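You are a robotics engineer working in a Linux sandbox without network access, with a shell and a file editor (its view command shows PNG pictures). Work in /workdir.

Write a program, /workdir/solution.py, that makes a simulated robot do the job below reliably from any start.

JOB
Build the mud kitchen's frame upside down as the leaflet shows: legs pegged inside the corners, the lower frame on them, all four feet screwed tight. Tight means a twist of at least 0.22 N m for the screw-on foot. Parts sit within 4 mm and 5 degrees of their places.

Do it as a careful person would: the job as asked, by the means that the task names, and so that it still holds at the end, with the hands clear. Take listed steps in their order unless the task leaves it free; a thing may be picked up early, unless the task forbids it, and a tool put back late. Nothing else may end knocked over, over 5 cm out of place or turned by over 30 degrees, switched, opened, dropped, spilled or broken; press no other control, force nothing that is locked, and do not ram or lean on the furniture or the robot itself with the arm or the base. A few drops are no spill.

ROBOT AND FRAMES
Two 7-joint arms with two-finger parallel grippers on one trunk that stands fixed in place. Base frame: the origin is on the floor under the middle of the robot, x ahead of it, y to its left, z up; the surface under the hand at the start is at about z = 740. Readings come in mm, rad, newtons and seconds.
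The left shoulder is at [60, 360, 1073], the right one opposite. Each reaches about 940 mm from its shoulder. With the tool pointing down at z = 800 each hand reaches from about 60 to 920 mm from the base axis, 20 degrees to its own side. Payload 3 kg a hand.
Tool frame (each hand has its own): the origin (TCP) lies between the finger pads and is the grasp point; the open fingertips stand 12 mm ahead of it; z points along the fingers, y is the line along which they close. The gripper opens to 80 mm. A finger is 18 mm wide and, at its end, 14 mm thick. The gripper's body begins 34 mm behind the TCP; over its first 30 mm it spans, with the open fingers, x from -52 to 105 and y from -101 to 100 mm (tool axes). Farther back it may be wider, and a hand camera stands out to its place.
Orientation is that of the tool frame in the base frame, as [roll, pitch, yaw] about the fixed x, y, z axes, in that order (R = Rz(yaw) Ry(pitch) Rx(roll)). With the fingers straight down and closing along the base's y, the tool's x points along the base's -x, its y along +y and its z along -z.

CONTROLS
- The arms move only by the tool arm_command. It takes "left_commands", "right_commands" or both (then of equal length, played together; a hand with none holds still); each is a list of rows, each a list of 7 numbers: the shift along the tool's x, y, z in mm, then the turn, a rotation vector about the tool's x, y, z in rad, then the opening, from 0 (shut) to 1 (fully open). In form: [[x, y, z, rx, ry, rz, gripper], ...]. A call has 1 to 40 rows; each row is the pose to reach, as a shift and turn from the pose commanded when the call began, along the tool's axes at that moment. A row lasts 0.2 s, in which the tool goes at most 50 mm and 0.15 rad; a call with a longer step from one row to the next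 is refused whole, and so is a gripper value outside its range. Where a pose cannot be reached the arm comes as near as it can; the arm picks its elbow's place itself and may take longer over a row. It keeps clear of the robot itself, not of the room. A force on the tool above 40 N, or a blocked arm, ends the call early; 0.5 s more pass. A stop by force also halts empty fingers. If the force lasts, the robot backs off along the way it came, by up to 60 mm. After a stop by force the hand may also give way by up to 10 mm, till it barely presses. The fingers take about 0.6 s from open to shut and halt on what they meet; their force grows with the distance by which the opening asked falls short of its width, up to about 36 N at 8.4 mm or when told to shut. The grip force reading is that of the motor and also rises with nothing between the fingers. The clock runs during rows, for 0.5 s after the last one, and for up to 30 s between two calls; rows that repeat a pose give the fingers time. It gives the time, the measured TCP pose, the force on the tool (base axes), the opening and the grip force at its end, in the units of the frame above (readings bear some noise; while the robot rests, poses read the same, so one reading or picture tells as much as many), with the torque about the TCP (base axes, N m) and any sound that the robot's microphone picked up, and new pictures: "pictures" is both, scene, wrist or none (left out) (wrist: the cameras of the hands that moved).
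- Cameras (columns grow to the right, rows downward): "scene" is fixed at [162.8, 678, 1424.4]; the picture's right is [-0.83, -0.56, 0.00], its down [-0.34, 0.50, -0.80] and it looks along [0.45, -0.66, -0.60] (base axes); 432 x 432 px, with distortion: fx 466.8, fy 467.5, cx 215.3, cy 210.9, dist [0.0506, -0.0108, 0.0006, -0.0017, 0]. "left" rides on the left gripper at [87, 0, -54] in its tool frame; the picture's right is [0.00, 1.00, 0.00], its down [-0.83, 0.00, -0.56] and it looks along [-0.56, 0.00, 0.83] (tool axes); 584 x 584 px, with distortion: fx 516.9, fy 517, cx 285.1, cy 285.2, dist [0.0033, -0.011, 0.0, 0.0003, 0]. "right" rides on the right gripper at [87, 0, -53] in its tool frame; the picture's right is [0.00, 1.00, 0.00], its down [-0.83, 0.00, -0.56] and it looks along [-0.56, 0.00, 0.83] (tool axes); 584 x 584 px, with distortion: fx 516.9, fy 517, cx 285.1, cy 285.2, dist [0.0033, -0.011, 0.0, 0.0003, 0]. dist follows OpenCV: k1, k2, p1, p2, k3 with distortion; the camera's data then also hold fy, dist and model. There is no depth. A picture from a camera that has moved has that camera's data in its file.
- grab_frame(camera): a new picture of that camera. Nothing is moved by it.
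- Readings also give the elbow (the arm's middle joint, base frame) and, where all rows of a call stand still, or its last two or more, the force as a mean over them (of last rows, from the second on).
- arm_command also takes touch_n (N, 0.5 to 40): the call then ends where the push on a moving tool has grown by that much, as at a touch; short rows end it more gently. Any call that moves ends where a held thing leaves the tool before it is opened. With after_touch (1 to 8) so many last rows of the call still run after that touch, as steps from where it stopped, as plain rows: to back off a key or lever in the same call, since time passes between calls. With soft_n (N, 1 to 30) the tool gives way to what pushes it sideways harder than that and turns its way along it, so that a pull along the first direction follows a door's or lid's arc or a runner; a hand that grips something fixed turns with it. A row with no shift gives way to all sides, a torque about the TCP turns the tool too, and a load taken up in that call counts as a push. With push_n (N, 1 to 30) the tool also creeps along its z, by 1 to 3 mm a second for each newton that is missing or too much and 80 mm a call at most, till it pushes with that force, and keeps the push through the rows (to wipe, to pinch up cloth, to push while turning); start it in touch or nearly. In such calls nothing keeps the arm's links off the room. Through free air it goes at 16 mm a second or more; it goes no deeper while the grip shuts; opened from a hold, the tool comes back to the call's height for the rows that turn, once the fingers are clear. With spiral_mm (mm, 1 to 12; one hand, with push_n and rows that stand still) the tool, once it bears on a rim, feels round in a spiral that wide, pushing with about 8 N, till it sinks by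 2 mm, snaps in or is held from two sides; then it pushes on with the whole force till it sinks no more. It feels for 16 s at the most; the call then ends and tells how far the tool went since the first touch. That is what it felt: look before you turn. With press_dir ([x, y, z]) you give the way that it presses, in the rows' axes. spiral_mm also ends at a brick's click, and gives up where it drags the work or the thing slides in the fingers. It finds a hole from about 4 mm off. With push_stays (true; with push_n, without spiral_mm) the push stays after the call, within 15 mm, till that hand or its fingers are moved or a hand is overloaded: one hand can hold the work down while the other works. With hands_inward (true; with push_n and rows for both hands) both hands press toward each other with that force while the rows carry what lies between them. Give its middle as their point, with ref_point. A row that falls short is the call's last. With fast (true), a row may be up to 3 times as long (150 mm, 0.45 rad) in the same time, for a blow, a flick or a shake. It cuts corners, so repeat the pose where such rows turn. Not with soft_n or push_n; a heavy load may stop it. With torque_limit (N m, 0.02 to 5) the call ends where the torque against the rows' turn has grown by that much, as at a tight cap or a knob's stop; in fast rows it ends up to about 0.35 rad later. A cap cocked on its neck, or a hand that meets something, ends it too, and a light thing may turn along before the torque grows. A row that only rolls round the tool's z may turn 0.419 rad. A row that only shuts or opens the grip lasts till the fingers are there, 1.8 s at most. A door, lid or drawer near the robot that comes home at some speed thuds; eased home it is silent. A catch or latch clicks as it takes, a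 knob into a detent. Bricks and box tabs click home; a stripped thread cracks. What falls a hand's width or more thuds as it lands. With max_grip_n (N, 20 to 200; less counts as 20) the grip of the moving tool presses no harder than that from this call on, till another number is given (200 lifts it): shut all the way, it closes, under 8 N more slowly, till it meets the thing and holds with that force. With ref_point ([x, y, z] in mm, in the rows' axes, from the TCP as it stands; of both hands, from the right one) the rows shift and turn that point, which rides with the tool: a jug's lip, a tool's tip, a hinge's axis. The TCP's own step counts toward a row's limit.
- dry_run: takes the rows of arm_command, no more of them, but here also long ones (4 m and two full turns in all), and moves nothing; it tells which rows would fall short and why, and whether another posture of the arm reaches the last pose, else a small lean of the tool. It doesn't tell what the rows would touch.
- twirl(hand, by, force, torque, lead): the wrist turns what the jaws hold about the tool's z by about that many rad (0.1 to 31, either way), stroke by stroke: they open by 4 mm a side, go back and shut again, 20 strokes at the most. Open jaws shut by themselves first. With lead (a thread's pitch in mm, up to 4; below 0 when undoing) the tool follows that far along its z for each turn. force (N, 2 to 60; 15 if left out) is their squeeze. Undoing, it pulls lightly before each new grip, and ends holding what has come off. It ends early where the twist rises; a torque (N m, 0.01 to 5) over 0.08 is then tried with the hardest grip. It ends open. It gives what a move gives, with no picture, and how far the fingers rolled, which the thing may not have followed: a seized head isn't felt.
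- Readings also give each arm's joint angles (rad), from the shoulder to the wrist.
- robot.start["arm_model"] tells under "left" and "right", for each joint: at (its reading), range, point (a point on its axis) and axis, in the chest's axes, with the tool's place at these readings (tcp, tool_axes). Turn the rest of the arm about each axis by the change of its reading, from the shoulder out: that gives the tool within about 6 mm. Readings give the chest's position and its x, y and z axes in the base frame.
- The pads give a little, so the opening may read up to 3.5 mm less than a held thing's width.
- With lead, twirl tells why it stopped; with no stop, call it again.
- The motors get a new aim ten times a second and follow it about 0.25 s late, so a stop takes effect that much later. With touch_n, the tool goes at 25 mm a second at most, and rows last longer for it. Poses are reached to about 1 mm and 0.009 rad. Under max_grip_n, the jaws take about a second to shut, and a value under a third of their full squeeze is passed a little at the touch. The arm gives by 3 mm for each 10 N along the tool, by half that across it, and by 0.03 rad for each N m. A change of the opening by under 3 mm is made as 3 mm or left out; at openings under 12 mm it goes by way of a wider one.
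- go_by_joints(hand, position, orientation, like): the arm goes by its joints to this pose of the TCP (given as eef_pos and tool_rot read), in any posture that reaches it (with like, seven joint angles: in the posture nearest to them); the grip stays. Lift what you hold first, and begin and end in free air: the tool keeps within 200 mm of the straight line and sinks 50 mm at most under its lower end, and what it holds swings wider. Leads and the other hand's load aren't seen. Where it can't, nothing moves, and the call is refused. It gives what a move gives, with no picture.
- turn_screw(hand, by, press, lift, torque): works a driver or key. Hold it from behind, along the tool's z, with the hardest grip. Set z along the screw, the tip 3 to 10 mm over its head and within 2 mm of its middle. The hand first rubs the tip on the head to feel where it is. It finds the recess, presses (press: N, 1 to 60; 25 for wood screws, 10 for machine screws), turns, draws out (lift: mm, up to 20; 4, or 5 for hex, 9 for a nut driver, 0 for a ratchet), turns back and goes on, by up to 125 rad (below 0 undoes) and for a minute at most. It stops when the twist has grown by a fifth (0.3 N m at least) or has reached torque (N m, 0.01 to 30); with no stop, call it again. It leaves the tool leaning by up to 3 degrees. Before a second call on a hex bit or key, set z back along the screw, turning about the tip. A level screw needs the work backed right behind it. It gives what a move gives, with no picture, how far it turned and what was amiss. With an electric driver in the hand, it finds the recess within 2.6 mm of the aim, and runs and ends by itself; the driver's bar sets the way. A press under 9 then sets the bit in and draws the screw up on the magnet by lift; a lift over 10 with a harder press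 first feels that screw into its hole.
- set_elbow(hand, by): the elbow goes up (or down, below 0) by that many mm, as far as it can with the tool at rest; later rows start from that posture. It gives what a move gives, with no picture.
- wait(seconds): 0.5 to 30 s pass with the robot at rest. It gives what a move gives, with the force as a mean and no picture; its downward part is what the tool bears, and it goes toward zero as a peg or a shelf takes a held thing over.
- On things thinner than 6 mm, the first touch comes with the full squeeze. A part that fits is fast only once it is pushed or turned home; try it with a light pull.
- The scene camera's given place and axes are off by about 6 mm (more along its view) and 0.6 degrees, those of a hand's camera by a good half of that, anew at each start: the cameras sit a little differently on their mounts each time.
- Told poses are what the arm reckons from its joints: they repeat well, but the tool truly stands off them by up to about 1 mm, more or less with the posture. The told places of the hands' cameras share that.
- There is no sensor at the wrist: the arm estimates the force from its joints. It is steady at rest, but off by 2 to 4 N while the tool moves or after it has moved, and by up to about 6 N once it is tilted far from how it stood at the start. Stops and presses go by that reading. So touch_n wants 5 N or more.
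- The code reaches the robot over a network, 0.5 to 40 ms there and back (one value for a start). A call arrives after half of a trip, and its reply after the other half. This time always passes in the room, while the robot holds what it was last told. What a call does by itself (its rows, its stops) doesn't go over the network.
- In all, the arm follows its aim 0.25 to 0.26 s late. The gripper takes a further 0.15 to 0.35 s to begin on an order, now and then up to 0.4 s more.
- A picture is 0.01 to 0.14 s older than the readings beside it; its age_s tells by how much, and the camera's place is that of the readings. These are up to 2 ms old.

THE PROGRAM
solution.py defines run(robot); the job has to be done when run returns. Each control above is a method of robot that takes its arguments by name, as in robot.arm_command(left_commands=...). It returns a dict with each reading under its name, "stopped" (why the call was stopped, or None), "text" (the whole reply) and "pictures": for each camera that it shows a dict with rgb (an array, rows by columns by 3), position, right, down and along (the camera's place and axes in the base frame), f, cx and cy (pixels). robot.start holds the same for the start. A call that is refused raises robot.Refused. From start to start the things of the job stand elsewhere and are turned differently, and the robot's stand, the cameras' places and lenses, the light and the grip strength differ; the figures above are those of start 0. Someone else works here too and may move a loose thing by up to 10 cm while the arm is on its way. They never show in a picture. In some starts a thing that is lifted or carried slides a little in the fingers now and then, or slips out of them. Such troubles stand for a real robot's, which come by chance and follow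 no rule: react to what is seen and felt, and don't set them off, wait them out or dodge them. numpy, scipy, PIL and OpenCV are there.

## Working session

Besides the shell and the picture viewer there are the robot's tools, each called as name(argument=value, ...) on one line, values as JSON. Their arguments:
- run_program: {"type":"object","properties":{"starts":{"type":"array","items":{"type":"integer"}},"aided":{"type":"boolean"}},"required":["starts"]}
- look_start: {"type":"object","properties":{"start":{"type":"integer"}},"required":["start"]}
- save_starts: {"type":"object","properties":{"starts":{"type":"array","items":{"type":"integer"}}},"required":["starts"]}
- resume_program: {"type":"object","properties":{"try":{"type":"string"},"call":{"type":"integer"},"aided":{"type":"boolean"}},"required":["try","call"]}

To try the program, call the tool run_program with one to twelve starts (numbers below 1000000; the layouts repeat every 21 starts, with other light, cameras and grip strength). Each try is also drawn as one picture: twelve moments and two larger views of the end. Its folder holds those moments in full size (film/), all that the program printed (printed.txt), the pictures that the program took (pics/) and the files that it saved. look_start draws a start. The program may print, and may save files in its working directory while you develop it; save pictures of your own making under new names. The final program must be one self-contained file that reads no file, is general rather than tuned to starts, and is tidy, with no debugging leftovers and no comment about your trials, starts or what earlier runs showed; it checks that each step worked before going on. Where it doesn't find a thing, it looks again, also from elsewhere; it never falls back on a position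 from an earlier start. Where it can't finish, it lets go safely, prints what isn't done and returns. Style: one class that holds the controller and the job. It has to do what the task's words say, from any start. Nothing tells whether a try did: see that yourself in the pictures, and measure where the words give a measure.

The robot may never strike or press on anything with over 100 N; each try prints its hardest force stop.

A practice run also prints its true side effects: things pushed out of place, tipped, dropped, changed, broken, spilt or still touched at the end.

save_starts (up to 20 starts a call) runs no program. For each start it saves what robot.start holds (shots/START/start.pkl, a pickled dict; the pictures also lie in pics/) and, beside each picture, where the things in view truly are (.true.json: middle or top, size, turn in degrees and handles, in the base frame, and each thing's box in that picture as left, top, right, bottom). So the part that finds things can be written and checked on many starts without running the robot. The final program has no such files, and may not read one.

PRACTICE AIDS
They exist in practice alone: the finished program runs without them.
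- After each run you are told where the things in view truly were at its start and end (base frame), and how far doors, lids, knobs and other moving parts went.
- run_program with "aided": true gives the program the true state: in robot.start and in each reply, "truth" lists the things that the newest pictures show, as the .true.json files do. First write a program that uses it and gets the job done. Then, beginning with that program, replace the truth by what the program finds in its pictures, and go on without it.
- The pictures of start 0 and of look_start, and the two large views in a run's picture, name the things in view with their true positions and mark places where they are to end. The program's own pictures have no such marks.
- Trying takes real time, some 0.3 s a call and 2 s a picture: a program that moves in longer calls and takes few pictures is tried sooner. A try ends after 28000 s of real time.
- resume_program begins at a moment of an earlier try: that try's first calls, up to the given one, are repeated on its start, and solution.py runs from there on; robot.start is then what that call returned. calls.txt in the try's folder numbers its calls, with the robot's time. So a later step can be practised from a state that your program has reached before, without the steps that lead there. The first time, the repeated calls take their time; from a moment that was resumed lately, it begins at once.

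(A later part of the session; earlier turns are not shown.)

```bash
cd /workdir && cat src/30_find.py
```

```text
    # ---------------------------------------------------------------- finding things by colour

    @staticmethod
    def tints(image):
        """Green over red, green over blue and brightness, all as logarithms."""
        red, green, blue = np.moveaxis(np.log(image.astype(np.float32) + 6), -1, 0)
        return np.stack([green - red, green - blue, green], -1)

    def learn_table_colour(self, views):
        for hand in HANDS:
            tints = np.vstack([self.tints(v.image[::6, ::6]).reshape(-1, 3) for v in views if v.hand == hand])
            self.table_tint[hand] = np.median(tints[(tints[:, 0] > 0.08) & (tints[:, 1] > 0.02)], 0)

    def labels(self, view):
        """Each pixel's colour class. The fingers are left out."""
        if view.labels is None:
            over_red, over_blue, light = np.moveaxis(self.tints(view.image) - self.table_tint[view.hand], -1, 0)
            warm = (over_blue - over_red > 0.16) | (view.image[..., 0] > 251)
            view.labels = np.select([(over_red > -0.13) & (over_blue > -0.12), over_red < -0.8, warm, light < -0.45],
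                                    [GREEN, RED, WOOD, BLACK], PALE).astype(np.uint8)
            p, R, width = view.hands[view.hand]
            view.labels[self.outline(view, hand_solids(width)[:4], p, R, 14)] = UNKNOWN
        return view.labels

    def outline(self, view, solids, p, R, grow):
        """The pixels that the solids cover, grown by some."""
        mask = np.zeros(view.image.shape[:2], np.uint8)
        for solid in solids:
            pixels, depth = self.project(view, solid.corners @ R.T + p)
            if depth.min() > 10:
                hull = cv2.convexHull(pixels.round().astype(np.int32))
                cv2.fillConvexPoly(mask, hull, 1)
                cv2.polylines(mask, [hull], True, 1, 2 * grow + 1)
        return mask > 0

    def unexplained(self, view, parts, shadows=True):
        """The colour classes without what these parts account for, the frame's dark shadows too if asked."""
        labels = self.labels(view).copy()
        for part in parts:
            for solid, colour in LOOKS[part.kind]:
                covered = self.outline(view, [solid], part.p, part.R, 2)
                labels[covered & ((labels == colour) | (shadows and part.kind == 'frame') & (labels == BLACK))] = UNKNOWN
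        return labels

    def labels_at(self, view, labels, points):
        pixels, depth = self.project(view, points)
        shown = self.in_picture(view, pixels, depth, 0)
        column, row = np.moveaxis((pixels * shown[..., None]).round().astype(int), -1, 0)
        return labels[row, column] * shown

    def evidence(self, views, labels, points, colour):
        """How surely something of this colour fills each point: no view may see the table through it."""
        seen = np.array([self.labels_at(view, own, points) for view, own in zip(views, labels)])
        votes = (seen > GREEN if colour is None else seen == colour).sum(0)
        if colour != GREEN:
            votes -= 2 * (seen == GREEN).sum(0)
        return (votes.clip(0) / ((seen != UNKNOWN).sum(0) + 0.3)).astype(np.float32)

    @staticmethod
    def grid(xs, ys, z, cell=CELL):
        x, y = np.meshgrid(np.arange(xs[0], xs[1] + 0.1, cell), np.arange(ys[0], ys[1] + 0.1, cell))
        return np.stack([x, y, np.full(x.shape, z)], -1)

    def candidates(self, kind, rest, views, known, count, ground=TABLE):
        """The likeliest poses of a part that rests at the height of the ground, turned by rest; best first."""
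        corners = SHAPES[kind].corners @ rest.T
        origin = Z * (ground - corners[:, 2].min())
        half = int(np.linalg.norm(corners[:, :2], axis=1).max() / CELL) + 6
        area = np.array(self.table_area) + np.array([-half, half]) * CELL
        labels = [self.unexplained(view, known, ground == TABLE) for view in views]
        layers = []
        for level in np.arange(ground + 10, origin[2] + corners[:, 2].max() - 5, 45):
            local = (self.grid(*[(-half * CELL, half * CELL)] * 2, level) - origin) @ rest
            for solid, colour in LOOKS[kind]:
                depth = depth_in([solid], local)
                inside, ring = depth > 1.5, (depth < -4) & (depth > -14)
                if inside.any():
                    layers.append((self.evidence(views, labels, self.grid(*area, level), colour),
                                   (inside / inside.sum() - ring / ring.sum()).astype(np.float32)))
        yaws = np.linspace(0, 2 * np.pi, max(24, 2 * half), endpoint=False)
        best, best_yaw = np.zeros((2,) + layers[0][0].shape)
        for yaw in yaws:
            spin = cv2.getRotationMatrix2D((half, half), -yaw / DEG, 1)
            score = np.mean([cv2.filter2D(filled, -1, cv2.warpAffine(kernel, spin, kernel.shape))
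                             for filled, kernel in layers], 0)
            best_yaw[score > best] = yaw
            best = np.maximum(best, score)
        places = self.grid(*area, origin[2])
        best[depth_in([self.table_top], places) < -25] = 0
        peaks = np.argwhere((best == ndimage.maximum_filter(best, 9)) & (best > 0.2))
        peaks = sorted(map(tuple, peaks), key=lambda at: -best[at])[:count]
        return [Record(kind=kind, p=places[at], R=turn(Z * best_yaw[at]) @ rest, score=best[at]) for at in peaks]

    def agreement(self, part, views, known):
        """The share of the part's visible body that has its colour, and how many points that rests on."""
        (solid, colour), marks = LOOKS[part.kind][0], []
        middle = solid.corners.mean(0)
        points = (middle + (solid.corners - middle) * np.linspace(0, 0.7, 6)[:, None, None]).reshape(-1, 3)
        points = points @ part.R.T + part.p
        for view in views:
            seen = self.labels_at(view, self.labels(view), points)
            shown = (seen != UNKNOWN) & ~self.hidden(view, points, others=[k for k in known if k is not part])
            marks.append((seen[shown] == colour) | (seen[shown] == PALE) & (colour == WOOD))
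        marks = np.concatenate(marks)
        return marks.sum() / max(len(marks), 1), len(marks)

    def resting(self, kind, views, known):
        """Parts of this kind that the views show resting on the table, besides the known ones."""
        count = COUNT[kind] - len(self.of_kind(kind)) + 4
        tried = [part for rest in RESTS[kind] for part in self.candidates(kind, rest, views, known, count)]
        tried += [self.end_for_end(part) for part in tried if abs(part.R[2, 2]) < 0.5 and kind != 'foot']
        return [part for part in tried if self.clearance(part, known) > -12 and self.confirm(part, views, known)]

    def perched(self, views):
        """Missing pegs and feet that the views show on top of other parts."""
        tried = [part for kind in self.missing() if kind in ('peg', 'foot') for rest in RESTS[kind] for level in PERCHES
                 for part in self.candidates(kind, rest, views, self.parts, 3, TABLE + level)]
        return [part for part in tried if self.clearance(part, self.parts) < 12
                and self.confirm(part, views, self.parts, ANYHOW) and part.quality > 0.6]

    @staticmethod
    def end_for_end(part):
        """The part turned half round about the vertical through its body's middle."""
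        middle = part.p + part.R @ LOOKS[part.kind][0][0].corners.mean(0)
        half_turn = turn(Z * np.pi)
        return Record(kind=part.kind, p=middle + half_turn @ (part.p - middle), R=half_turn @ part.R)

    def strange_lines(self, view):
        """The ends of the picture's straight edges along wood that no known part accounts for."""
        ends = cv2.createLineSegmentDetector().detect(cv2.cvtColor(view.rgb, cv2.COLOR_RGB2GRAY))[0].reshape(-1, 2, 2)
        strange = cv2.dilate((self.labels(view) == WOOD).astype(np.uint8), np.ones((7, 7)))
        for part in self.parts:
            if part.kind == 'leaflet':
                strange[self.outline(view, SHAPES[part.kind].solids, part.p, part.R, 0)] = 0
            points, tangents = self.visible_edges(view, part)
            dashes = self.project(view, part.p + (points[:, None] + tangents[:, None] * [[-4], [4]]) @ part.R.T)[0]
            cv2.polylines(strange, dashes.round().astype(np.int32), False, 0, 4)
        return ends[cv2.remap(strange, points_on(ends).astype(np.float32), None, cv2.INTER_NEAREST).mean(1) > 0.6]

    def on_lines(self, views, charts, points, tangents):
        """The share of the views in which each point lies on a charted line of its own direction."""
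        hits, shown = 0, 4
        for view, chart in zip(views, charts):
            ahead = self.project(view, points + tangents)[0] - self.project(view, points)[0]
            seen = self.labels_at(view, chart, points)
            hits += (seen > 1) & (np.abs(wrap(seen - np.arctan2(ahead[..., 1], ahead[..., 0]), np.pi)) < 0.08)
            shown += seen > 0
        return hits / shown

    def strange_edges(self, views):
        """The clearest straight edges in space that no known part accounts for, and each view's chart of such lines."""
        charts, fans, edges, distinct = [], [], [], []
        for view in views:
            ends, (eye, R) = self.strange_lines(view), self.camera(view)
            charts.append(np.ones(view.rgb.shape[:2], np.float32))
            for a, b in ends:
                cv2.line(charts[-1], a.round().astype(int), b.round().astype(int), float(heading(b - a) + 2 * np.pi), 2)
            ends = (ends[np.linalg.norm(ends[:, 1] - ends[:, 0], axis=1) > 40] - view.lens[2:]) / view.lens[:2]
            fans.append((eye, unit(np.concatenate([ends, np.ones_like(ends[..., :1])], -1) @ R.T)))
        for (eye, rays), (other_eye, bounds) in itertools.permutations(fans, 2):
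            planes = np.cross(bounds[:, 0], bounds[:, 1])
            ends = eye + rays * (planes @ (other_eye - eye) / (rays @ planes.T)).transpose(2, 0, 1)[..., None]
            sight = ends.mean(2) - other_eye
            ends = ends[(np.cross(bounds[:, None, 0], sight) * np.cross(sight, bounds[:, None, 1])).sum(-1) > 0]
            edges.append(ends[np.all((ends[..., 2] > TABLE + 7) & (ends[..., 2] < TABLE + 230), 1)])
        edges = np.concatenate(edges)
        middles, lengths = edges.mean(1), np.linalg.norm(edges[:, 1] - edges[:, 0], axis=1)
        within = np.max([depth_in(SHAPES[part.kind].solids, (middles - part.p) @ part.R) for part in self.parts], 0)
        kept = (lengths > 50) & (lengths < 340) & (within < -5) & (depth_in([self.table_top], middles) > 0)
        edges, lengths = edges[kept], lengths[kept]
        support = self.on_lines(views, charts, points_on(edges), unit(edges[:, 1:] - edges[:, :1])).sum(1) * np.sqrt(lengths)
        for edge in edges[np.argsort(-support)[:400]]:
            if all(np.linalg.norm(np.cross(edge - a, unit(b - a)), axis=1).max() > 8 for a, b in distinct):
                distinct.append(edge)
        return distinct[:12], charts

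    def leaning(self, kinds, views):
        """Legs and rails of these kinds that the views show in any pose, also on top of other things."""
        edges, charts = self.strange_edges(views) if kinds else ([], [])
        found = []
        for kind in kinds:
            body, (points, tangents) = LOOKS[kind][0][0].corners, SHAPES[kind].samples[::2, :2].transpose(1, 0, 2)
            tried = []
            for edge, way, rest, side, end in itertools.product(edges, (1, -1), LYING[kind], (1, -1), (1, 0, -1)):
                run = way * (edge[1] - edge[0])
                across = unit(np.cross(Z, run))
                axes, half = np.c_[unit(run), across, np.cross(unit(run), across)], np.ptp(body @ rest.T, axis=0) / 2
                middle = edge.mean(0) - axes @ (end * (half[0] - np.linalg.norm(run) / 2), side * half[1], half[2])
                tried.append(Record(kind=kind, p=middle - axes @ rest @ body.mean(0), R=axes @ rest))
            if tried:
                support = self.on_lines(views, charts, np.array([points @ part.R.T + part.p for part in tried]),
                                        np.array([tangents @ part.R.T for part in tried])).sum(1)
                found += [tried[i] for i in np.argsort(-support)[:16]]
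        return [part for part in found if self.confirm(part, views, self.parts, ANYHOW) and part.quality > 0.6]

    def confirm(self, part, views, known, spread=ON_TABLE):
        """Fits a resting part to the views, and tells whether they bear it out."""
        others = [other for other in known if other is not part]
        tries = []
        for yaw in (0, 30, -30) if part.kind == 'leg' and part.R[2, 2] > 0.9 else (0,):
            tries.append(Record(kind=part.kind, p=part.p, R=turn(Z * yaw * DEG) @ part.R))
            round_foot = part.kind == 'foot' and abs(part.R[2, 2]) > 0.9
            self.fit(tries[-1:], views, [spread[:5] + [1e-5 if round_foot else 0.1]], (8, 5, 3, 2), others)
            if tries[-1].quality > 0.75:
                break
        best = max(tries, key=lambda tried: tried.quality)
        if (best.quality < 0.45 or best.support < 20 or self.clearance(best, others) < -TOUCHING
                or self.height(best) < -3 or self.agreement(best, views, others)[0] < 0.6):
            return False
        vars(part).update(vars(best))
        return True

    @staticmethod
    def height(part):
        """How far the part's lowest corner is over the table."""
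        return (SHAPES[part.kind].corners @ part.R[2]).min() + part.p[2] - TABLE

    def clearance(self, part, others):
        if not others:
            return np.inf
        return gaps(blocks_at(SHAPES[part.kind].blocks, part.p[None], part.R[None]), self.obstacles(parts=others))[0]

    def learn_table_top(self, views):
        places = self.grid(*WORKSPACE, TABLE, 6.0)
        green = self.evidence(views, [self.labels(view) for view in views], places, GREEN) > 0.55
        regions, _ = ndimage.label(ndimage.binary_opening(green, iterations=3))
        sizes = np.bincount(regions.ravel())
        sizes[0] = 0
        outline = cv2.convexHull(places[sizes[regions] > 0.1 * sizes.max()][:, :2].astype(np.float32))[:, 0]
        self.table_top = prism(outline, 0, 2 * TABLE)
        self.table_area = list(zip(outline.min(0), outline.max(0)))

    def first_sight(self, views):
        """Finds the parts by colour and learns from them how the cameras sit."""
        self.learn_table_colour(views)
        self.learn_table_top(views)
        for kind, count in COUNT.items():
            for part in self.candidates(kind, np.eye(3), views, self.parts, count + 3):
                if part.score > 0.5 and self.clearance(part, self.parts) > -8 and len(self.of_kind(kind)) < count:
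                    self.parts.append(part)
        self.fit(self.parts, views, [ON_TABLE] * len(self.parts), (14, 10, 7, 5, 3, 2), cameras=True)
        for leaflet in self.candidates('leaflet', np.eye(3), views, [], 1):
            leaflet.R = turn(Z * wrap(heading(leaflet.R[:, 0]), np.pi))
            self.fit([leaflet], views, [ON_TABLE], (16, 12, 8, 5, 3))
            self.parts.append(leaflet)

    def take_stock(self, views):
        """Brings all poses up to date, and searches the table for what isn't where it was."""
        first = not self.parts
        if first:
            self.first_sight(views)
        self.adopt_frame(views)
        doubtful = []
        for part in self.loose():
            confirmed = self.confirm(part, views, self.parts)
            if not confirmed or part.quality < 0.65:
                self.parts.remove(part)
                doubtful += [part] * confirmed
        while self.adopt(doubtful + self.search(views)) or self.adopt(self.perched(views)):
            pass
        if first:
            parts = self.loose() + [self.frame]
            self.fit(parts, views, [ON_TABLE] * len(parts), (3, 2), cameras=True)
        for part in self.loose('leg') + self.loose('foot'):
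            self.orient(part, views)

    def search(self, views):
        """What the views show of the missing parts; each may come up several times."""
        found = [part for kind in self.missing() for part in self.resting(kind, views, self.parts)]
        return found + self.leaning([kind for kind in self.missing() if kind in LYING], views)

    def adopt(self, found):
        """Takes the clearest of the found parts for the missing ones. Tells whether there were any."""
        added = []
        for part in sorted(found, key=lambda part: -part.quality):
            if (part.kind in self.missing() and self.clearance(part, self.parts) > -TOUCHING
                    and (not added or part.kind not in LYING or part.quality > added[0].quality - 0.2)):
                self.parts.append(part)
                added.append(part)
        return bool(added)

    def missing(self):
        return [kind for kind, count in COUNT.items() if len(self.of_kind(kind)) < count]

    def adopt_frame(self, views):
        """Measures or finds the frame, keeps it the same way round as before, and checks what should sit in it."""
        for frame in self.of_kind('frame'):
            if not self.confirm(frame, views, self.loose() + self.of_kind('leaflet')):
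                self.parts.remove(frame)
        if not self.of_kind('frame'):
            self.parts += sorted(self.resting('frame', views, []), key=lambda frame: frame.quality)[-1:]
        if not self.of_kind('frame'):
            raise Setback('the frame is not to be seen')
        before, self.frame = self.frame, self.of_kind('frame')[0]
        if before is not None and self.frame.R[:, 0] @ before.R[:, 0] < 0:
            self.frame.R = self.frame.R @ turn(Z * np.pi)
        self.settle()
        for seat in self.seats:
            if seat.part and self.agreement(seat.part, views, self.parts)[0] < 0.4:
                self.parts.remove(seat.part)
                seat.part, seat.done = None, False

    def settle(self):
        """Lets the fitted parts follow the frame."""
        for seat in self.seats:
            if seat.part:
                seat.part.p, seat.part.R = pose_in(self.frame, seat.p, seat.R)

    def orient(self, part, views):
        """Turns a leg's or a foot's pose so that its hole is on the faces where the views show one."""
        if part.kind == 'leg':
            holes = [self.hole_evidence(part, views, 15 * face + LEG_HOLE * Z, face, Z) for face in (X, -X, Y, -Y)]
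            if sum(holes[2:]) > sum(holes[:2]):
                part.R = part.R @ turn(Z * np.pi / 2)
        elif self.hole_evidence(part, views, FOOT_HEIGHT * Z, Z, X) > self.hole_evidence(part, views, 0 * Z, -Z, X):
            part.p, part.R = pose_in(part, FOOT_HEIGHT * Z, FLIPPED)

    def hole_evidence(self, part, views, centre, normal, beside):
        """Above zero if the views show a dark spot at this point of a part's face, below if they show none."""
        spots = np.array([(0, 0), (-1.5, 0), (1.5, 0), (0, -1.5), (0, 1.5), (0, -13), (0, -10), (0, 10), (0, 13)])
        points = pose_in(part, centre + spots @ [np.cross(beside, normal), beside], part.R)[0]
        evidence = 0.0
        for view in views:
            pixels, depth = self.project(view, points)
            facing = unit(self.camera(view)[0] - points[0]) @ part.R @ normal
            if facing > 0.2 and self.in_picture(view, pixels, depth).all() and not self.hidden(view, points, part).any():
                column, row = pixels.round().astype(int).T
                light = view.image[row, column].mean(1)
                darkness = 1 - light[:5].min() / max(np.median(light[5:]), 1)
                evidence += facing * np.clip(darkness - 0.2, -0.2, 0.2)
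        return evidence

    def stud_tip(self, view, expected):
        """Finds a stud's flat end near where it is expected: an even disc that differs from all around it."""
        places = expected + self.grid((-10, 10), (-10, 10), 0, 0.25).reshape(-1, 3)
        spokes = turn(Z * np.arange(16)[:, None] * np.pi / 8) @ X
        points = places[:, None] + np.concatenate([spokes * radius for radius in (1.2, 2.6, 3.5)])
        colours = cv2.remap(view.image, self.project(view, points)[0].astype(np.float32), None, cv2.INTER_LINEAR)
        contrast = np.linalg.norm(colours - colours[:, :32].mean(1, keepdims=True), axis=2)
        score = np.quantile(contrast[:, 32:], 0.25, axis=1) / (contrast[:, :32].mean(1) + 3)
        return places[score.argmax()] if score.max() > 2.3 else expected

    def of_kind(self, kind, parts=None):
        return [part for part in (self.parts if parts is None else parts) if part.kind == kind]
```

```bash
cd /workdir && cat src/40_plan.py
```

```text
    # ---------------------------------------------------------------- choosing grasps and places

    def loose(self, kind=None):
        seated = [seat.part for seat in self.seats]
        return [part for part in self.parts if part.kind not in ('frame', 'leaflet') and part not in seated
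                and kind in (None, part.kind)]

    def astray(self, part):
        """Whether the part lies otherwise than right way up on the bare table."""
        return part.R[2, 2] < (0.98 if part.kind == 'peg' else 0.999) or self.height(part) > 3

    def open_seats(self, kind):
        return [seat for seat in self.seats if seat.kind == kind and seat.part is None]

    def ease(self, hand, places, turns, opening, fixed, backs=(0, 45, 100)):
        """How comfortably the arm holds each pose and backs away from it: up to 30, below zero if it can't."""
        ease = np.full(len(places), 30.0)
        for back in backs[:2]:
            ease = np.minimum(ease, self.posture(hand, places - back * turns[:, :, 2], turns).slack)
        for back in backs:
            left = np.flatnonzero(ease > 0)
            if len(left):
                blocks = self.arm_blocks(hand, places[left] - back * turns[left, :, 2], turns[left], opening)
                room = np.minimum(gaps(blocks, fixed, 20), self.headroom(blocks[:, 4:]) - 5)
                ease[left] = np.minimum(ease[left], 2 * room - 3)
        return ease

    def off_table(self, places, turns):
        """How far the tool must rise from each pose for its fingers to clear the table."""
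        return (2.5 - self.headroom(blocks_at(hand_blocks(40)[:2], places, turns))).clip(0)

    def grasps(self, part, fixed, fitting, hands=HANDS):
        """The ways to take the part among the fixed blocks, best first. Each holds the tool's pose in the part's frame."""
        table, ways = GRASPS[part.kind], []
        index = np.flatnonzero(table.fits & (not self.astray(part)) if fitting else (part.R @ table.R)[:, 2, 2] < -0.6)
        if not len(index):
            return ways
        places, turns = pose_in(part, table.p[index], table.R[index])
        rise = self.off_table(places, turns)
        places[:, 2] += rise
        for hand in hands:
            ease = np.where(rise < 9, self.ease(hand, places, turns, table.opening, fixed), -1)
            twist = self.posture(hand, places, turns).twist
            merit = ease - table.cost[index] - np.abs(twist) - 12 * np.arccos(-turns[:, 2, 2].clip(-1, 1)) * (not fitting)
            ways += [Record(hand=hand, p=(places[i] - part.p) @ part.R, R=table.R[index[i]], ease=ease[i], index=index[i],
                            twist=twist[i], merit=merit[i] - 12 * self.failures.count((part, hand, index[i])), first=None)
                     for i in np.flatnonzero(ease > 0)]
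        return sorted(ways, key=lambda way: -way.merit)

    def seat_ease(self, hand, seat, frame, grasps):
        """How comfortably the hand brings a part to its seat in a frame that stands so, for each of the grasps."""
        table = GRASPS[seat.kind]
        alike = (seat.R @ seat.alike)[:, None]
        places, turns = pose_in(frame, seat.p + (alike @ table.p[grasps, :, None])[..., 0], alike @ table.R[grasps])
        places, turns = places.reshape(-1, 3), turns.reshape(-1, 3, 3)
        fixed = self.obstacles(parts=self.of_kind('leaflet'))
        ease = self.ease(hand, places, turns, table.opening, fixed, (0, 70))
        if seat.kind == 'peg':
            places = places - (PEG_SHAFT + 16) * frame.R @ seat.R[:, 0]
            ease = np.minimum(ease, self.ease(hand, places, turns, table.opening, fixed, (0, 70)) + 10)
        return ease.reshape(len(alike), -1).max(0)

    def frame_way(self, goal):
        """Frame poses along its way to the goal, lifted over the flat parts."""
        lift = FRAME_LIFT * Z
        places, turns = self.line((self.frame.p + lift, self.frame.R), (goal.p + lift, goal.R), 20.0)
        return np.vstack([self.frame.p + lift, places]), np.concatenate([self.frame.R[None], turns])

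    def frame_sweep(self, goal):
        """The blocks that the frame fills on its way to the goal and there."""
        outer = blocks_of([SHAPES['frame'].bounds])
        there = blocks_at(outer, goal.p, goal.R)
        return there if goal is self.frame else np.concatenate([there, blocks_at(outer, *self.frame_way(goal))[:, 0]])

    def in_the_way(self, goal):
        """The loose parts that keep the frame from going to the goal."""
        if goal is self.frame:
            return []
        sweep = self.frame_sweep(goal)
        return [part for part in self.loose() if gaps(self.obstacles(parts=[part])[None], sweep[:1])[0] < 12
                or part.kind == 'leg' and gaps(self.obstacles(parts=[part])[None], sweep)[0] < 18]

    def later_obstacles(self, part, frame):
        """What will stand about when the part's turn comes, with the frame standing so."""
        kinds = ORDER[ORDER.index(part.kind) + 1:] + ('leaflet',)
        others = [other for other in self.loose() + self.of_kind('leaflet') if other.kind in kinds]
        blocks = BUILT[:1] if part.kind == 'leg' else BUILT
        return np.concatenate([self.obstacles([part], others), blocks_at(blocks, frame.p, frame.R)])

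    def pairings(self, kind, frame, later=False):
        """Shares out the loose parts of a kind among its open seats, as things stand now or will stand later.

        Each pair names the hands that reach the seat, and the best way to take the part for it, if there is one.
        """
        parts, seats = self.loose(kind), self.open_seats(kind)
        fitting = np.flatnonzero(GRASPS[kind].fits)
        serves = {(seat, hand): self.seat_ease(hand, seat, frame, fitting) for seat in seats for hand in HANDS}
        costs, pairs = np.zeros((len(parts), len(seats))), {}
        for i, part in enumerate(parts):
            ways = self.grasps(part, self.later_obstacles(part, frame) if later else self.obstacles([part]), True)
            for j, seat in enumerate(seats):
                merits = {way: way.merit + serves[seat, way.hand][way.index] for way in ways
                          if min(way.ease, serves[seat, way.hand][way.index]) > 4 * later}
                way = max(merits, key=merits.get, default=None)
                distance = np.linalg.norm(pose_in(frame, seat.p, seat.R)[0] - part.p)
                costs[i, j] = (distance / 100) ** 2 - merits.get(way, -200)
                pairs[i, j] = Record(part=part, seat=seat, way=way,
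                                     hands=[hand for hand in HANDS if serves[seat, hand][0] > 8])
        return [pairs[at] for at in zip(*linear_sum_assignment(costs))]

    def outlook(self):
        """The pairings of all loose parts, each as it will be when its turn comes."""
        return [pair for kind in ORDER for pair in self.pairings(kind, self.work_pose, later=True)]

    def work_poses(self):
        """The frame poses in which a hand reaches every seat, those with least to be moved first."""
        frame = self.frame
        yaw = heading(frame.R[:, 0])
        goals = [frame] + [Record(kind='frame', p=np.array([x, y, TABLE]), R=turn(Z * (yaw + wrap(to - yaw, np.pi))))
                           for x in range(520, 721, 20) for y in range(-160, 161, 20) for to in np.arange(70, 111, 10) * DEG]
        rigid = self.obstacles(self.loose())
        stuck, costs = {part for part in self.loose() if not self.grasps(part, rigid, False)}, {}
        for goal in goals:
            footprint = pose_in(goal, SHAPES['frame'].bounds.corners, goal.R)[0]
            inside = depth_in([self.table_top], footprint).min()
            if (goal is frame or inside > -35) and stuck.isdisjoint(blocking := self.in_the_way(goal)):
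                costs[goal] = ((goal is not frame) * (1 + np.linalg.norm(goal.p[:2] - (600, 0)) / 100 + (inside < 10))
                               + len(blocking) + 0.4 * len(self.of_kind('leg', blocking)))
        for goal in sorted(costs, key=costs.get):
            if (all(any(self.seat_ease(hand, seat, goal, [0])[0] > 15 for hand in HANDS) for seat in self.seats)
                    and (goal is frame or self.frame_grasp(goal, self.loose()))):
                yield goal

    def choose_work_pose(self):
        """Settles where to build, by thinking some clearly different poses through."""
        costs = {}
        for goal in self.work_poses():
            if all(other is self.frame or np.abs(goal.p - other.p).max() > 25 or goal.R[0] @ other.R[0] < 0.98
                   for other in costs):
                costs[goal] = self.rehearse(goal)
                if len(costs) >= 4 and min(costs.values()) < 20 or len(costs) >= 25:
                    break
        if not costs:
            raise Setback('there is no room to build')
        self.work_pose, self.sited = min(costs, key=costs.get), True

    def rehearse(self, goal):
        """How many moves it takes to get ready for building at the goal; 20 and more if that can't be done."""
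        poses = {part: (part.p, part.R) for part in self.parts}
        self.work_pose, moves = goal, 0
        while moves < 15 and (plan := self.next_clearing()):
            plan.part.p, plan.part.R = plan.spot.p, plan.spot.R
            moves += 2 if plan.part is self.frame else 1
            if plan.part is self.frame:
                self.work_pose = self.frame
        moves += sum(5 if self.grasps(pair.part, self.later_obstacles(pair.part, goal), False) else 20
                     for pair in self.outlook() if not pair.way)
        moves += 100 * (self.work_pose is not self.frame)
        for part, pose in poses.items():
            part.p, part.R = pose
        return moves

    def next_clearing(self):
        """What to move next so that the frame stands at its work pose and all parts can be taken; None if nothing."""
        blocking, pairs = self.in_the_way(self.work_pose), self.outlook()
        awkward = sorted((pair for pair in pairs if pair.part in blocking or not pair.way),
                         key=lambda pair: pair.part not in blocking)
        plan = (first_of(self.parking(pair.part, pair.hands) for pair in awkward)
                or first_of(self.making_room(pair.part, pairs) for pair in awkward)
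                or first_of(self.parking(part, hands=None) for part in blocking))
        if plan or blocking or self.work_pose is self.frame:
            return plan
        way = self.frame_grasp(self.work_pose)
        return way and Record(part=self.frame, way=way, spot=self.work_pose)

    def frame_grasp(self, goal, without=()):
        """A way to hold the frame's crossbar with which it can be carried to the goal, or None."""
        fixed = self.obstacles([self.frame, *without])
        places, turns = self.frame_way(goal)
        if gaps(blocks_at(BUILT[:1], places, turns), fixed).min() > 5:
            for way in self.grasps(self.frame, fixed, False):
                if self.ease(way.hand, places + turns @ way.p, turns @ way.R, 50, fixed, (-FRAME_LIFT, 0)).min() > 0:
                    return way
        return None

    def free_places(self, part, reserved):
        """Poses, right way up, clear of all else, of the frame's way and of the reserved blocks; nearest first."""
        model = SHAPES[part.kind]
        spots = self.grid((360, 840), (-720, 720), TABLE - model.corners[:, 2].min(), 30).reshape(-1, 3)
        turns = turn(Z * np.arange(-180, 180, 30)[:, None] * DEG) @ turn(Z * heading(part.R[:, 0]))
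        places, turns = np.repeat(spots, len(turns), 0), np.tile(turns, (len(spots), 1, 1))
        kept = depth_in([self.table_top], places[:, None] + model.bounds.corners @ turns.transpose(0, 2, 1)).min(1) > 20
        places, turns = places[kept], turns[kept]
        blocks = blocks_at(blocks_of([model.bounds]), places, turns)
        sweep = self.frame_sweep(self.work_pose)
        fixed = np.concatenate([self.obstacles([part, self.frame]), sweep if part.kind == 'leg' else sweep[:1],
                                self.frame_sweep(self.frame), reserved])
        room = gaps(blocks, fixed, 50)
        cost = np.linalg.norm(places - part.p, axis=1) + 40 * np.linalg.norm(turn_of(turns @ part.R.T), axis=1) - 4 * room
        for pair in self.outlook() if part.kind == 'leg' else ():
            if pair.part.kind != 'leg' and not pair.way:
                cost += 6 * (220 - np.linalg.norm(places - pair.part.p, axis=1)).clip(0)
        order = np.argsort(cost)
        order = order[room[order] > 16]
        return places[order], turns[order]

    def parking(self, part, hands, reserved=NOTHING):
        """A way to hold the part and a place to put it, from which one of the hands can fit it later; or None."""
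        ways = self.grasps(part, self.obstacles([part]), False)
        return self.setting_down(part, [way for way in ways if way.R[2, 2] < -0.6], hands, reserved)

    def retrieval(self, part, hands):
        """The plainest move that brings an awkward part nearer to being fitted by one of the hands; or None."""
        ways = self.grasps(part, self.obstacles([part]), False)
        if plan := self.parking(part, hands) or self.tipping(part, ways):
            return plan
        passes = self.handovers(part, ways)
        light = [other for other in self.loose() if other.kind != 'leg' or self.astray(other)]
        return (self.setting_down(part, passes, hands, NOTHING)
                or self.astray(part) and (self.parking(part, None) or self.setting_down(part, passes, None, NOTHING))
                or self.making_room(part, self.outlook()) or self.dragging(part, []) or self.dragging(part, light))

    def tipping(self, part, ways):
        """For a foot that stands on its rim, a way to lean it so far that it settles right way up; or None."""
        if part.kind != 'foot' or abs(part.R[2, 2]) > 0.5:
            return None
        axis, middle = unit(np.cross(part.R[:, 2], Z)), pose_in(part, FOOT_HEIGHT / 2 * Z, UPRIGHT)[0]
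        for lean, way in itertools.product((75, 60, 45), ways):
            R = turn(axis * lean * DEG) @ part.R
            spot = Record(kind='foot', p=middle - FOOT_HEIGHT / 2 * R[:, 2], R=R)
            spot.p[2] -= self.height(spot)
            p, R = pose_in(spot, way.p[None], way.R[None])
            if self.ease(way.hand, p, R, GRASPS['foot'].opening, self.obstacles([part]))[0] > 0:
                return Record(part=part, way=way, spot=spot)
        return None

    def dragging(self, part, pushed):
        """A fingertip's press on a low part, and a spot where it can be taken to slide it to; or None.

        On its way it may shove the pushed parts along.
        """
        def handy(spot):
            return sum(way.ease > 8 for way in self.grasps(spot, firm, False)) >= 2

        fixed, firm, body = self.obstacles([part]), self.obstacles([part] + pushed), LOOKS[part.kind][0][0].corners
        corners, sizes = pose_in(part, body, UPRIGHT)[0], np.ptp(body, axis=0)
        if corners[:, 2].max() > TABLE + 40 or handy(part):
            return None
        reach = part.R[:, sizes.argmax()] * (1, 1, 0) * max(sizes.max() / 2 - 20, 0)
        points = np.r_[corners.mean(0)[:2], corners[:, 2].max()] + np.outer((0, 0.5, -0.5, 1, -1), reach)
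        turns = np.tile(PRESS_TURNS, (len(points), 1, 1))
        places = np.repeat(points, len(PRESS_TURNS), 0) - 12 * turns[:, :, 2] + 9 * np.abs(turns[:, 2, :1]) * Z
        presses = {hand: np.flatnonzero(self.ease(hand, places, turns, 0, fixed) > 0) for hand in HANDS}
        for length, direction in itertools.product(range(40, 280, 30), turn(Z * np.arange(18)[:, None] * 20 * DEG) @ X):
            shifts = np.outer(range(0, length + 1, 10), direction)
            spot = Record(kind=part.kind, p=part.p + shifts[-1], R=part.R)
            room = gaps(blocks_at(SHAPES[part.kind].blocks, part.p + shifts, np.array([part.R] * len(shifts))), firm)
            inside = depth_in([self.table_top], corners.mean(0) + shifts[-1])
            if room.min() > min(room[0], 5) - 1 and inside > 70 and handy(spot):
                for hand, index in presses.items():
                    ease = np.min([self.ease(hand, places[index] + by, turns[index], 0, fixed) for by in shifts[1::3]], 0)
                    for i in index[ease > max(0, min(ease.max(initial=0) / 2, 15))]:
                        if (part, hand, -i) not in self.failures:
                            press = Record(hand=hand, p=(places[i] - part.p) @ part.R, R=part.R.T @ turns[i], index=-i)
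                            return Record(part=part, way=None, press=press, spot=spot)
        return None

    def handovers(self, part, ways):
        """Ways for the other hand to take the part by its top from a hand that holds it up in one of these ways."""
        table, found = GRASPS[part.kind], []
        tops = np.flatnonzero(table.R[:, 2, 2] < -0.9)

        def swept(p, R, opening):
            return np.concatenate([blocks_at(hand_blocks(opening), p - back * R[..., 2], R) for back in (0, 30, 60)], -3)

        for first in ways:
            if sum(way.first.hand == first.hand for way in found) < 3:
                opening = round(self.grip_width(part, part.R @ first.R)) + 8
                apart = gaps(swept(table.p[tops], table.R[tops], table.opening), swept(first.p, first.R, opening), 15)
                if apart.max() > 4:
                    choices = tops[np.argsort(table.cost[tops] - apart)[:np.sum(apart > max(4, apart.max() - 4))]]
                    found += itertools.islice(self.meetings(part, first, choices[:24]), 1)
        return found

    def meetings(self, part, first, choices):
        """Poses in the air at which the other hand can take the part, with one of the chosen grasps; best first."""
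        table, giver, taker = GRASPS[part.kind], first.hand, self.other(first.hand)
        slack = self.posture(giver, MEETING_PLACE, MEETING_TURNS).slack
        giving, slack = MEETING_TURNS[slack > 30], slack[slack > 30]
        turns = giving @ first.R.T
        places = MEETING_PLACE - turns @ first.p
        taking = turns[:, None] @ table.R[choices]
        grips = places[:, None] + table.p[choices] @ turns.transpose(0, 2, 1)
        posture = self.posture(taker, grips, taking)
        merit = (np.minimum(posture.slack, slack[:, None]).clip(max=120) - 2 * table.cost[choices]
                 - 100 * np.maximum(taking[..., 2, 2], giving[:, None, 2, 2]) - 1000 * (posture.slack < 30))
        fixed = self.obstacles([part])
        for i, j in np.c_[np.unravel_index(np.argsort(-merit, None)[:20], merit.shape)]:
            moving = [self.arm_blocks(giver, MEETING_PLACE[None], giving[i, None], table.opening),
                      self.arm_blocks(taker, grips[i, j, None], taking[i, j, None], table.opening),
                      blocks_at(SHAPES[part.kind].blocks, places[i, None], turns[i, None])]
            if (posture.slack[i, j] > 30 and gaps(np.concatenate(moving, 1), fixed)[0] > 30
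                    and gaps(moving[0][:, -5:], moving[1][0, -5:])[0] > 30):
                yield Record(hand=taker, p=table.p[choices[j]], R=table.R[choices[j]], twist=posture.twist[i, j],
                             merit=first.merit + merit[i, j] / 10, first=first, air=Record(p=places[i], R=turns[i]))

    def setting_down(self, part, ways, hands, reserved):
        """The best of the ways together with a spot on which it sets the part down right way up; or None."""
        if not ways:
            return None
        fixed, opening = self.obstacles([part]), GRASPS[part.kind].opening
        places, turns = self.free_places(part, reserved)
        later, suits, plans = self.later_obstacles(part, self.work_pose), {}, {}
        for hand in HANDS:
            for way in [way for way in ways if way.hand == hand][:20]:
                tool_places, tool_turns = places + turns @ way.p, turns @ way.R
                posture = self.posture(hand, tool_places, tool_turns)
                near = np.flatnonzero((posture.slack > 20) & (np.abs(posture.twist - way.twist) < 2.5))
                near = near[self.off_table(tool_places[near], tool_turns[near]) < 3][:600] if len(near) else near
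                for i in near[self.ease(hand, tool_places[near], tool_turns[near], opening, fixed) > 15][:150]:
                    spot = Record(kind=part.kind, p=places[i], R=turns[i])
                    if i not in suits:
                        suits[i] = hands is None or any(way.ease > 15 for way in self.grasps(spot, later, True, hands))
                    if suits[i]:
                        plans[hand] = np.linalg.norm(spot.p - part.p) - 10 * way.merit, Record(part=part, way=way, spot=spot)
                        break
                if hand in plans:
                    break
        return min(plans.values(), key=lambda plan: plan[0])[1] if plans else None

    def making_room(self, part, pairs):
        """How to put aside one of the fewest loose parts that keep the hands from this one; or None."""
        others = [other for other in self.loose() if other is not part]
        choices = []
        for way in self.grasps(part, self.obstacles(self.loose()), False)[:60]:
            p, R = pose_in(part, way.p, way.R)
            places = p - np.outer((0, 45, 100), R[:, 2])
            blocks = self.arm_blocks(way.hand, places, np.array([R] * 3), GRASPS[part.kind].opening)
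            choices.append(([other for other in others if gaps(blocks, self.obstacles(parts=[other])).min() < 4],
                            np.concatenate(blocks)))
        hindering, room = min(choices, key=lambda choice: len(choice[0]), default=([], NOTHING))
        return first_of(self.parking(pair.part, pair.hands, room) for pair in pairs if pair.part in hindering)
```

```bash
cd /workdir && cat src/50_handle.py
```

```text
    # ---------------------------------------------------------------- looking, taking and putting down

    @staticmethod
    def survey_pose(hand, x, y, yaw):
        side = 1 if hand == 'left' else -1
        return np.array([x, side * y, 1200.0]), aim(side * yaw * DEG)

    def go_home(self, hand):
        p, R = self.survey_pose(hand, *SURVEY[-1])
        return np.linalg.norm(self.tool(hand)[0] - p) < 30 or self.travel(hand, p, R)

    def go(self, hand, p, R):
        """Travels to the pose, with the other hand out of the way."""
        self.go_home(self.other(hand))
        arrived = self.travel(hand, p, R)
        if self.held[hand]:
            self.check_grip(hand)
        if not arrived:
            raise Setback(f"the {hand} hand didn't get through")

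    def survey(self):
        """Looks the whole table over with both hands, and from other places too if something isn't found."""
        self.unseen, views = UNSEEN, []
        for hand in sorted(HANDS, key=lambda hand: -abs(self.tool(hand)[0][1])) * 2:
            self.go_home(hand)
        for aside in (0, 60, -60):
            for hand in HANDS:
                self.opening[hand] = 80
                for x, y, yaw in SURVEY:
                    if self.travel(hand, *self.survey_pose(hand, x + aside, y - abs(aside), yaw + aside / 2)):
                        views.append(self.look(hand))
                self.go_home(hand)
            self.take_stock(views)
            if not self.missing():
                break
        self.unseen = NOTHING
        self.work_pose, self.sited = self.frame, len(self.open_seats('leg')) < COUNT['leg']

    def look_at(self, hand, target, distance, tilts, yaws=np.arange(24) * 15 * DEG):
        """A view with the target in its middle, from the handiest of the given tool turns."""
        turns = np.array([aim(yaw, tilt * DEG) for tilt in tilts for yaw in yaws])
        places = target - turns @ (CAMERA_PLACE + distance * CAMERA_AXIS)
        posture = self.posture(hand, places, turns)
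        cost = np.abs(posture.twist - self.posture(hand, *self.tool(hand)).twist) + np.arange(len(turns)) // len(yaws)
        self.go_home(self.other(hand))
        usable = np.flatnonzero((posture.slack > 8) & (self.room(hand, places, turns) > 12))
        for i in usable[np.argsort(cost[usable])][:4]:
            self.travel(hand, places[i], turns[i])
            p, R = self.tool(hand)
            if np.linalg.norm((target - p) @ R - CAMERA_PLACE - distance * CAMERA_AXIS) < 60:
                return self.look(hand)
        raise Setback(f"the {hand} hand didn't get a view")

    def hover(self, hand, p, R):
        """A view of a grasp, from over it."""
        self.go(hand, self.within_reach(hand, p + R @ (25, 0, -110), R), R)
        return self.look(hand)

    def recheck(self, part, view):
        """Measures a resting part anew, and makes sure that its neighbours are where they were."""
        before = part.p
        if not self.confirm(part, [view], self.parts) or np.linalg.norm(part.p - before) > 10:
            raise Setback(f"the {part.kind} isn't where it was")
        for other in self.loose():
            share, count = self.agreement(other, [view], self.parts)
            if count > 30 and share < 0.25:
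                raise Setback(f"a {other.kind} isn't where it was")

    def hold(self, hand, part):
        p, R = self.tool(hand)
        part.in_hand = (part.p - p) @ R, R.T @ part.R
        self.held[hand] = part

    def tool_for(self, hand, p, R):
        """The tool's pose that puts what it holds at this pose."""
        offset, turned = self.held[hand].in_hand
        facing = R @ turned.T
        return p - facing @ offset, facing

    def carry(self, hand, poses, step, **options):
        """Takes what the hand holds through the poses. Returns why it stopped early, if it did."""
        stops = [self.tool(hand)] + [self.tool_for(hand, *pose) for pose in poses]
        pieces = [self.line(start, end, step) for start, end in zip(stops, stops[1:])]
        stopped = self.follow(hand, *(np.concatenate(x) for x in zip(*pieces)), **options)
        self.check_grip(hand)
        return stopped

    def bring(self, hand, p, R):
        """Carries what the hand holds through free air to the pose, and returns the view from there."""
        self.go(hand, *self.tool_for(hand, p, R))
        return self.check_load(hand)

    @staticmethod
    def grip_width(part, R):
        """How wide the part is between the fingers of a tool that is turned so."""
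        return GRASPS[part.kind].widths[np.abs(R[:, 1] @ part.R).argmax()]

    def gripping(self, hand):
        return self.held[hand] is not None and self.width(hand) > min(GRASPS[self.held[hand].kind].widths) / 2

    def spans(self, hand, part):
        """Whether the fingers stand as far apart as the part is wide."""
        return abs(self.width(hand) - self.grip_width(part, self.tool(hand)[1])) < 4

    def check_grip(self, hand):
        if not self.spans(hand, self.held[hand]):
            raise Setback(f"the {self.held[hand].kind} isn't between the fingers as it should be")

    def check_load(self, hand):
        """Measures how the part sits in the fingers, and returns the view."""
        self.check_grip(hand)
        part, view, axes = self.held[hand], self.look(hand), np.kron(np.eye(2), self.tool(hand)[1])
        firm, slid = (Record(kind=part.kind, p=part.p, R=part.R) for _ in range(2))
        for tried, spread in (firm, IN_HAND[part.kind]), (slid, SLID):
            self.fit([tried], [view], [axes @ np.diag(np.square(spread)) @ axes.T], (8, 5, 3, 2),
                     [self.frame] * (part.kind == 'peg'))
        far = np.linalg.norm(slid.p - firm.p) > 3.5 or np.linalg.norm(turn_of(firm.R.T @ slid.R)) > 4 * DEG
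        best = slid if slid.quality > firm.quality + 0.1 and (far or firm.quality < 0.55) else firm
        if best.quality < LEAST_QUALITY[part.kind]:
            raise Setback(f'the {part.kind} sits badly in the fingers')
        vars(part).update(vars(best))
        self.hold(hand, part)
        return view

    def pick(self, part, way):
        """Looks at the part once more, takes it in this way and lifts it a little."""
        hand, table = way.hand, GRASPS[part.kind]
        self.attempt = part, hand, way.index
        self.opening[hand] = table.opening
        self.recheck(part, self.hover(hand, *pose_in(part, way.p, way.R)))
        p, R = pose_in(part, way.p, way.R)
        self.go(hand, p - 40 * R[:, 2], R)
        self.move(hand, p - 20 * R[:, 2], R, step=20)
        if self.move(hand, p, R, step=10, touch_n=12):
            raise Setback(f'the fingers met something on the way to the {part.kind}')
        self.set_jaws(hand, 0, max_grip_n=200)
        self.hold(hand, part)
        part.origin = Record(p=part.p, R=part.R)
        self.check_grip(hand)
        self.shift(hand, FRAME_LIFT * Z, step=15)
        self.check_load(hand)

    def hand_over(self, way):
        """Passes what one hand holds to the other, which takes it in this way."""
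        giver, taker = way.first.hand, way.hand
        part = self.held[giver]
        self.bring(giver, way.air.p, way.air.R)
        p, R = pose_in(part, way.p, way.R)
        self.opening[taker] = GRASPS[part.kind].opening
        if not self.travel(taker, p - 60 * R[:, 2], R):
            raise Setback(f"the {taker} hand didn't get through")
        self.move(taker, p - 30 * R[:, 2], R, step=15)
        if not self.move(taker, p, R, step=5, touch_n=10):
            self.set_jaws(taker, 0, max_grip_n=200)
        if not self.spans(taker, part):
            self.draw_off(taker, GRASPS[part.kind].opening, 70)
            raise Setback(f"the {part.kind} doesn't pass from hand to hand")
        self.held[giver] = None
        self.hold(taker, part)
        self.draw_off(giver, self.width(giver) + 8, 70)

    def draw_off(self, hand, opening, back):
        """Opens the fingers and draws them away along their own axis."""
        self.set_jaws(hand, opening)
        self.held[hand] = None
        self.shift(hand, -back * self.tool(hand)[1][:, 2], step=25)

    def let_go(self, hand, back=55):
        self.draw_off(hand, GRASPS[self.held[hand].kind].opening, back)

    def put_down(self, hand, spot):
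        """Lowers the held part from just over the spot till it rests there, and checks that it does."""
        part = self.held[hand]
        self.move(hand, *self.tool_for(hand, spot.p - Z, spot.R), step=4, touch_n=10)
        grasp = self.tool(hand)
        self.let_go(hand)
        part.p, part.R = spot.p, spot.R
        self.recheck(part, self.hover(hand, *grasp))

    def free_hands(self):
        """Puts what the hands still hold back where it was taken, and raises them clear of the work."""
        for hand, part in self.held.items():
            if self.gripping(hand):
                if part.kind == 'peg' and self.clearance(part, [self.frame]) < 3:
                    self.shift(hand, -(PEG_SHAFT + 5) * unit(part.R[:, 0] * (1, 1, 0)), step=8)
                self.shift(hand, 35 * Z, step=8)
            if self.gripping(hand):
                if self.travel(hand, *self.tool_for(hand, part.origin.p + 30 * Z, part.origin.R)):
                    self.put_down(hand, part.origin)
                elif self.gripping(hand):
                    self.shift(hand, (TABLE - self.tool(hand)[0][2]) * Z, step=5, touch_n=8)
                    self.let_go(hand)
            if self.held[hand]:
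                self.parts.remove(part)
                self.held[hand] = None
            p, R = self.tool(hand)
            if p[2] < TABLE + 260:
                self.set_jaws(hand, min(self.width(hand) + 12, 80))
                self.shift(hand, -40 * R[:, 2], step=20)
                twist = np.clip(self.posture(hand, p, R).twist, *(self.twist_range(hand) + (0.5, -0.5)))
                self.travel(hand, *self.upright(hand, np.r_[p[:2], TABLE + 300], twist))

    def drag(self, part, press, spot):
        """Presses the shut fingers on the part, slides it over the table to the spot, and checks that it has come along."""
        hand = press.hand
        self.attempt = part, hand, press.index
        self.opening[hand] = 0
        self.recheck(part, self.hover(hand, *pose_in(part, press.p, press.R)))
        p, R = pose_in(part, press.p, press.R)
        self.go(hand, p - 30 * R[:, 2], R)
        self.move(hand, p - 8 * R[:, 2], R, step=12)
        self.move(hand, p + 6 * R[:, 2], R, step=3, touch_n=6)
        self.shift(hand, (spot.p - part.p) * (1, 1, 0), step=6, push_n=10)
        self.draw_off(hand, 0, 50)
        part.p = spot.p
        self.recheck(part, self.hover(hand, *pose_in(part, press.p, press.R)))

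    def relocate(self, plan):
        """Takes a part or the frame to the planned spot."""
        if not plan.way:
            self.drag(plan.part, plan.press, plan.spot)
            return
        part, hand, spot = plan.part, plan.way.hand, plan.spot
        frame_way = list(zip(*self.frame_way(spot)))[1:]
        self.pick(part, plan.way.first or plan.way)
        if plan.way.first:
            self.hand_over(plan.way)
            part.origin = spot
        if part is self.frame:
            self.carry(hand, frame_way, 42)
            self.check_load(hand)
        else:
            self.bring(hand, spot.p + 30 * Z, spot.R)
        self.put_down(hand, spot)
        if part is self.frame:
            self.work_pose = self.frame
```

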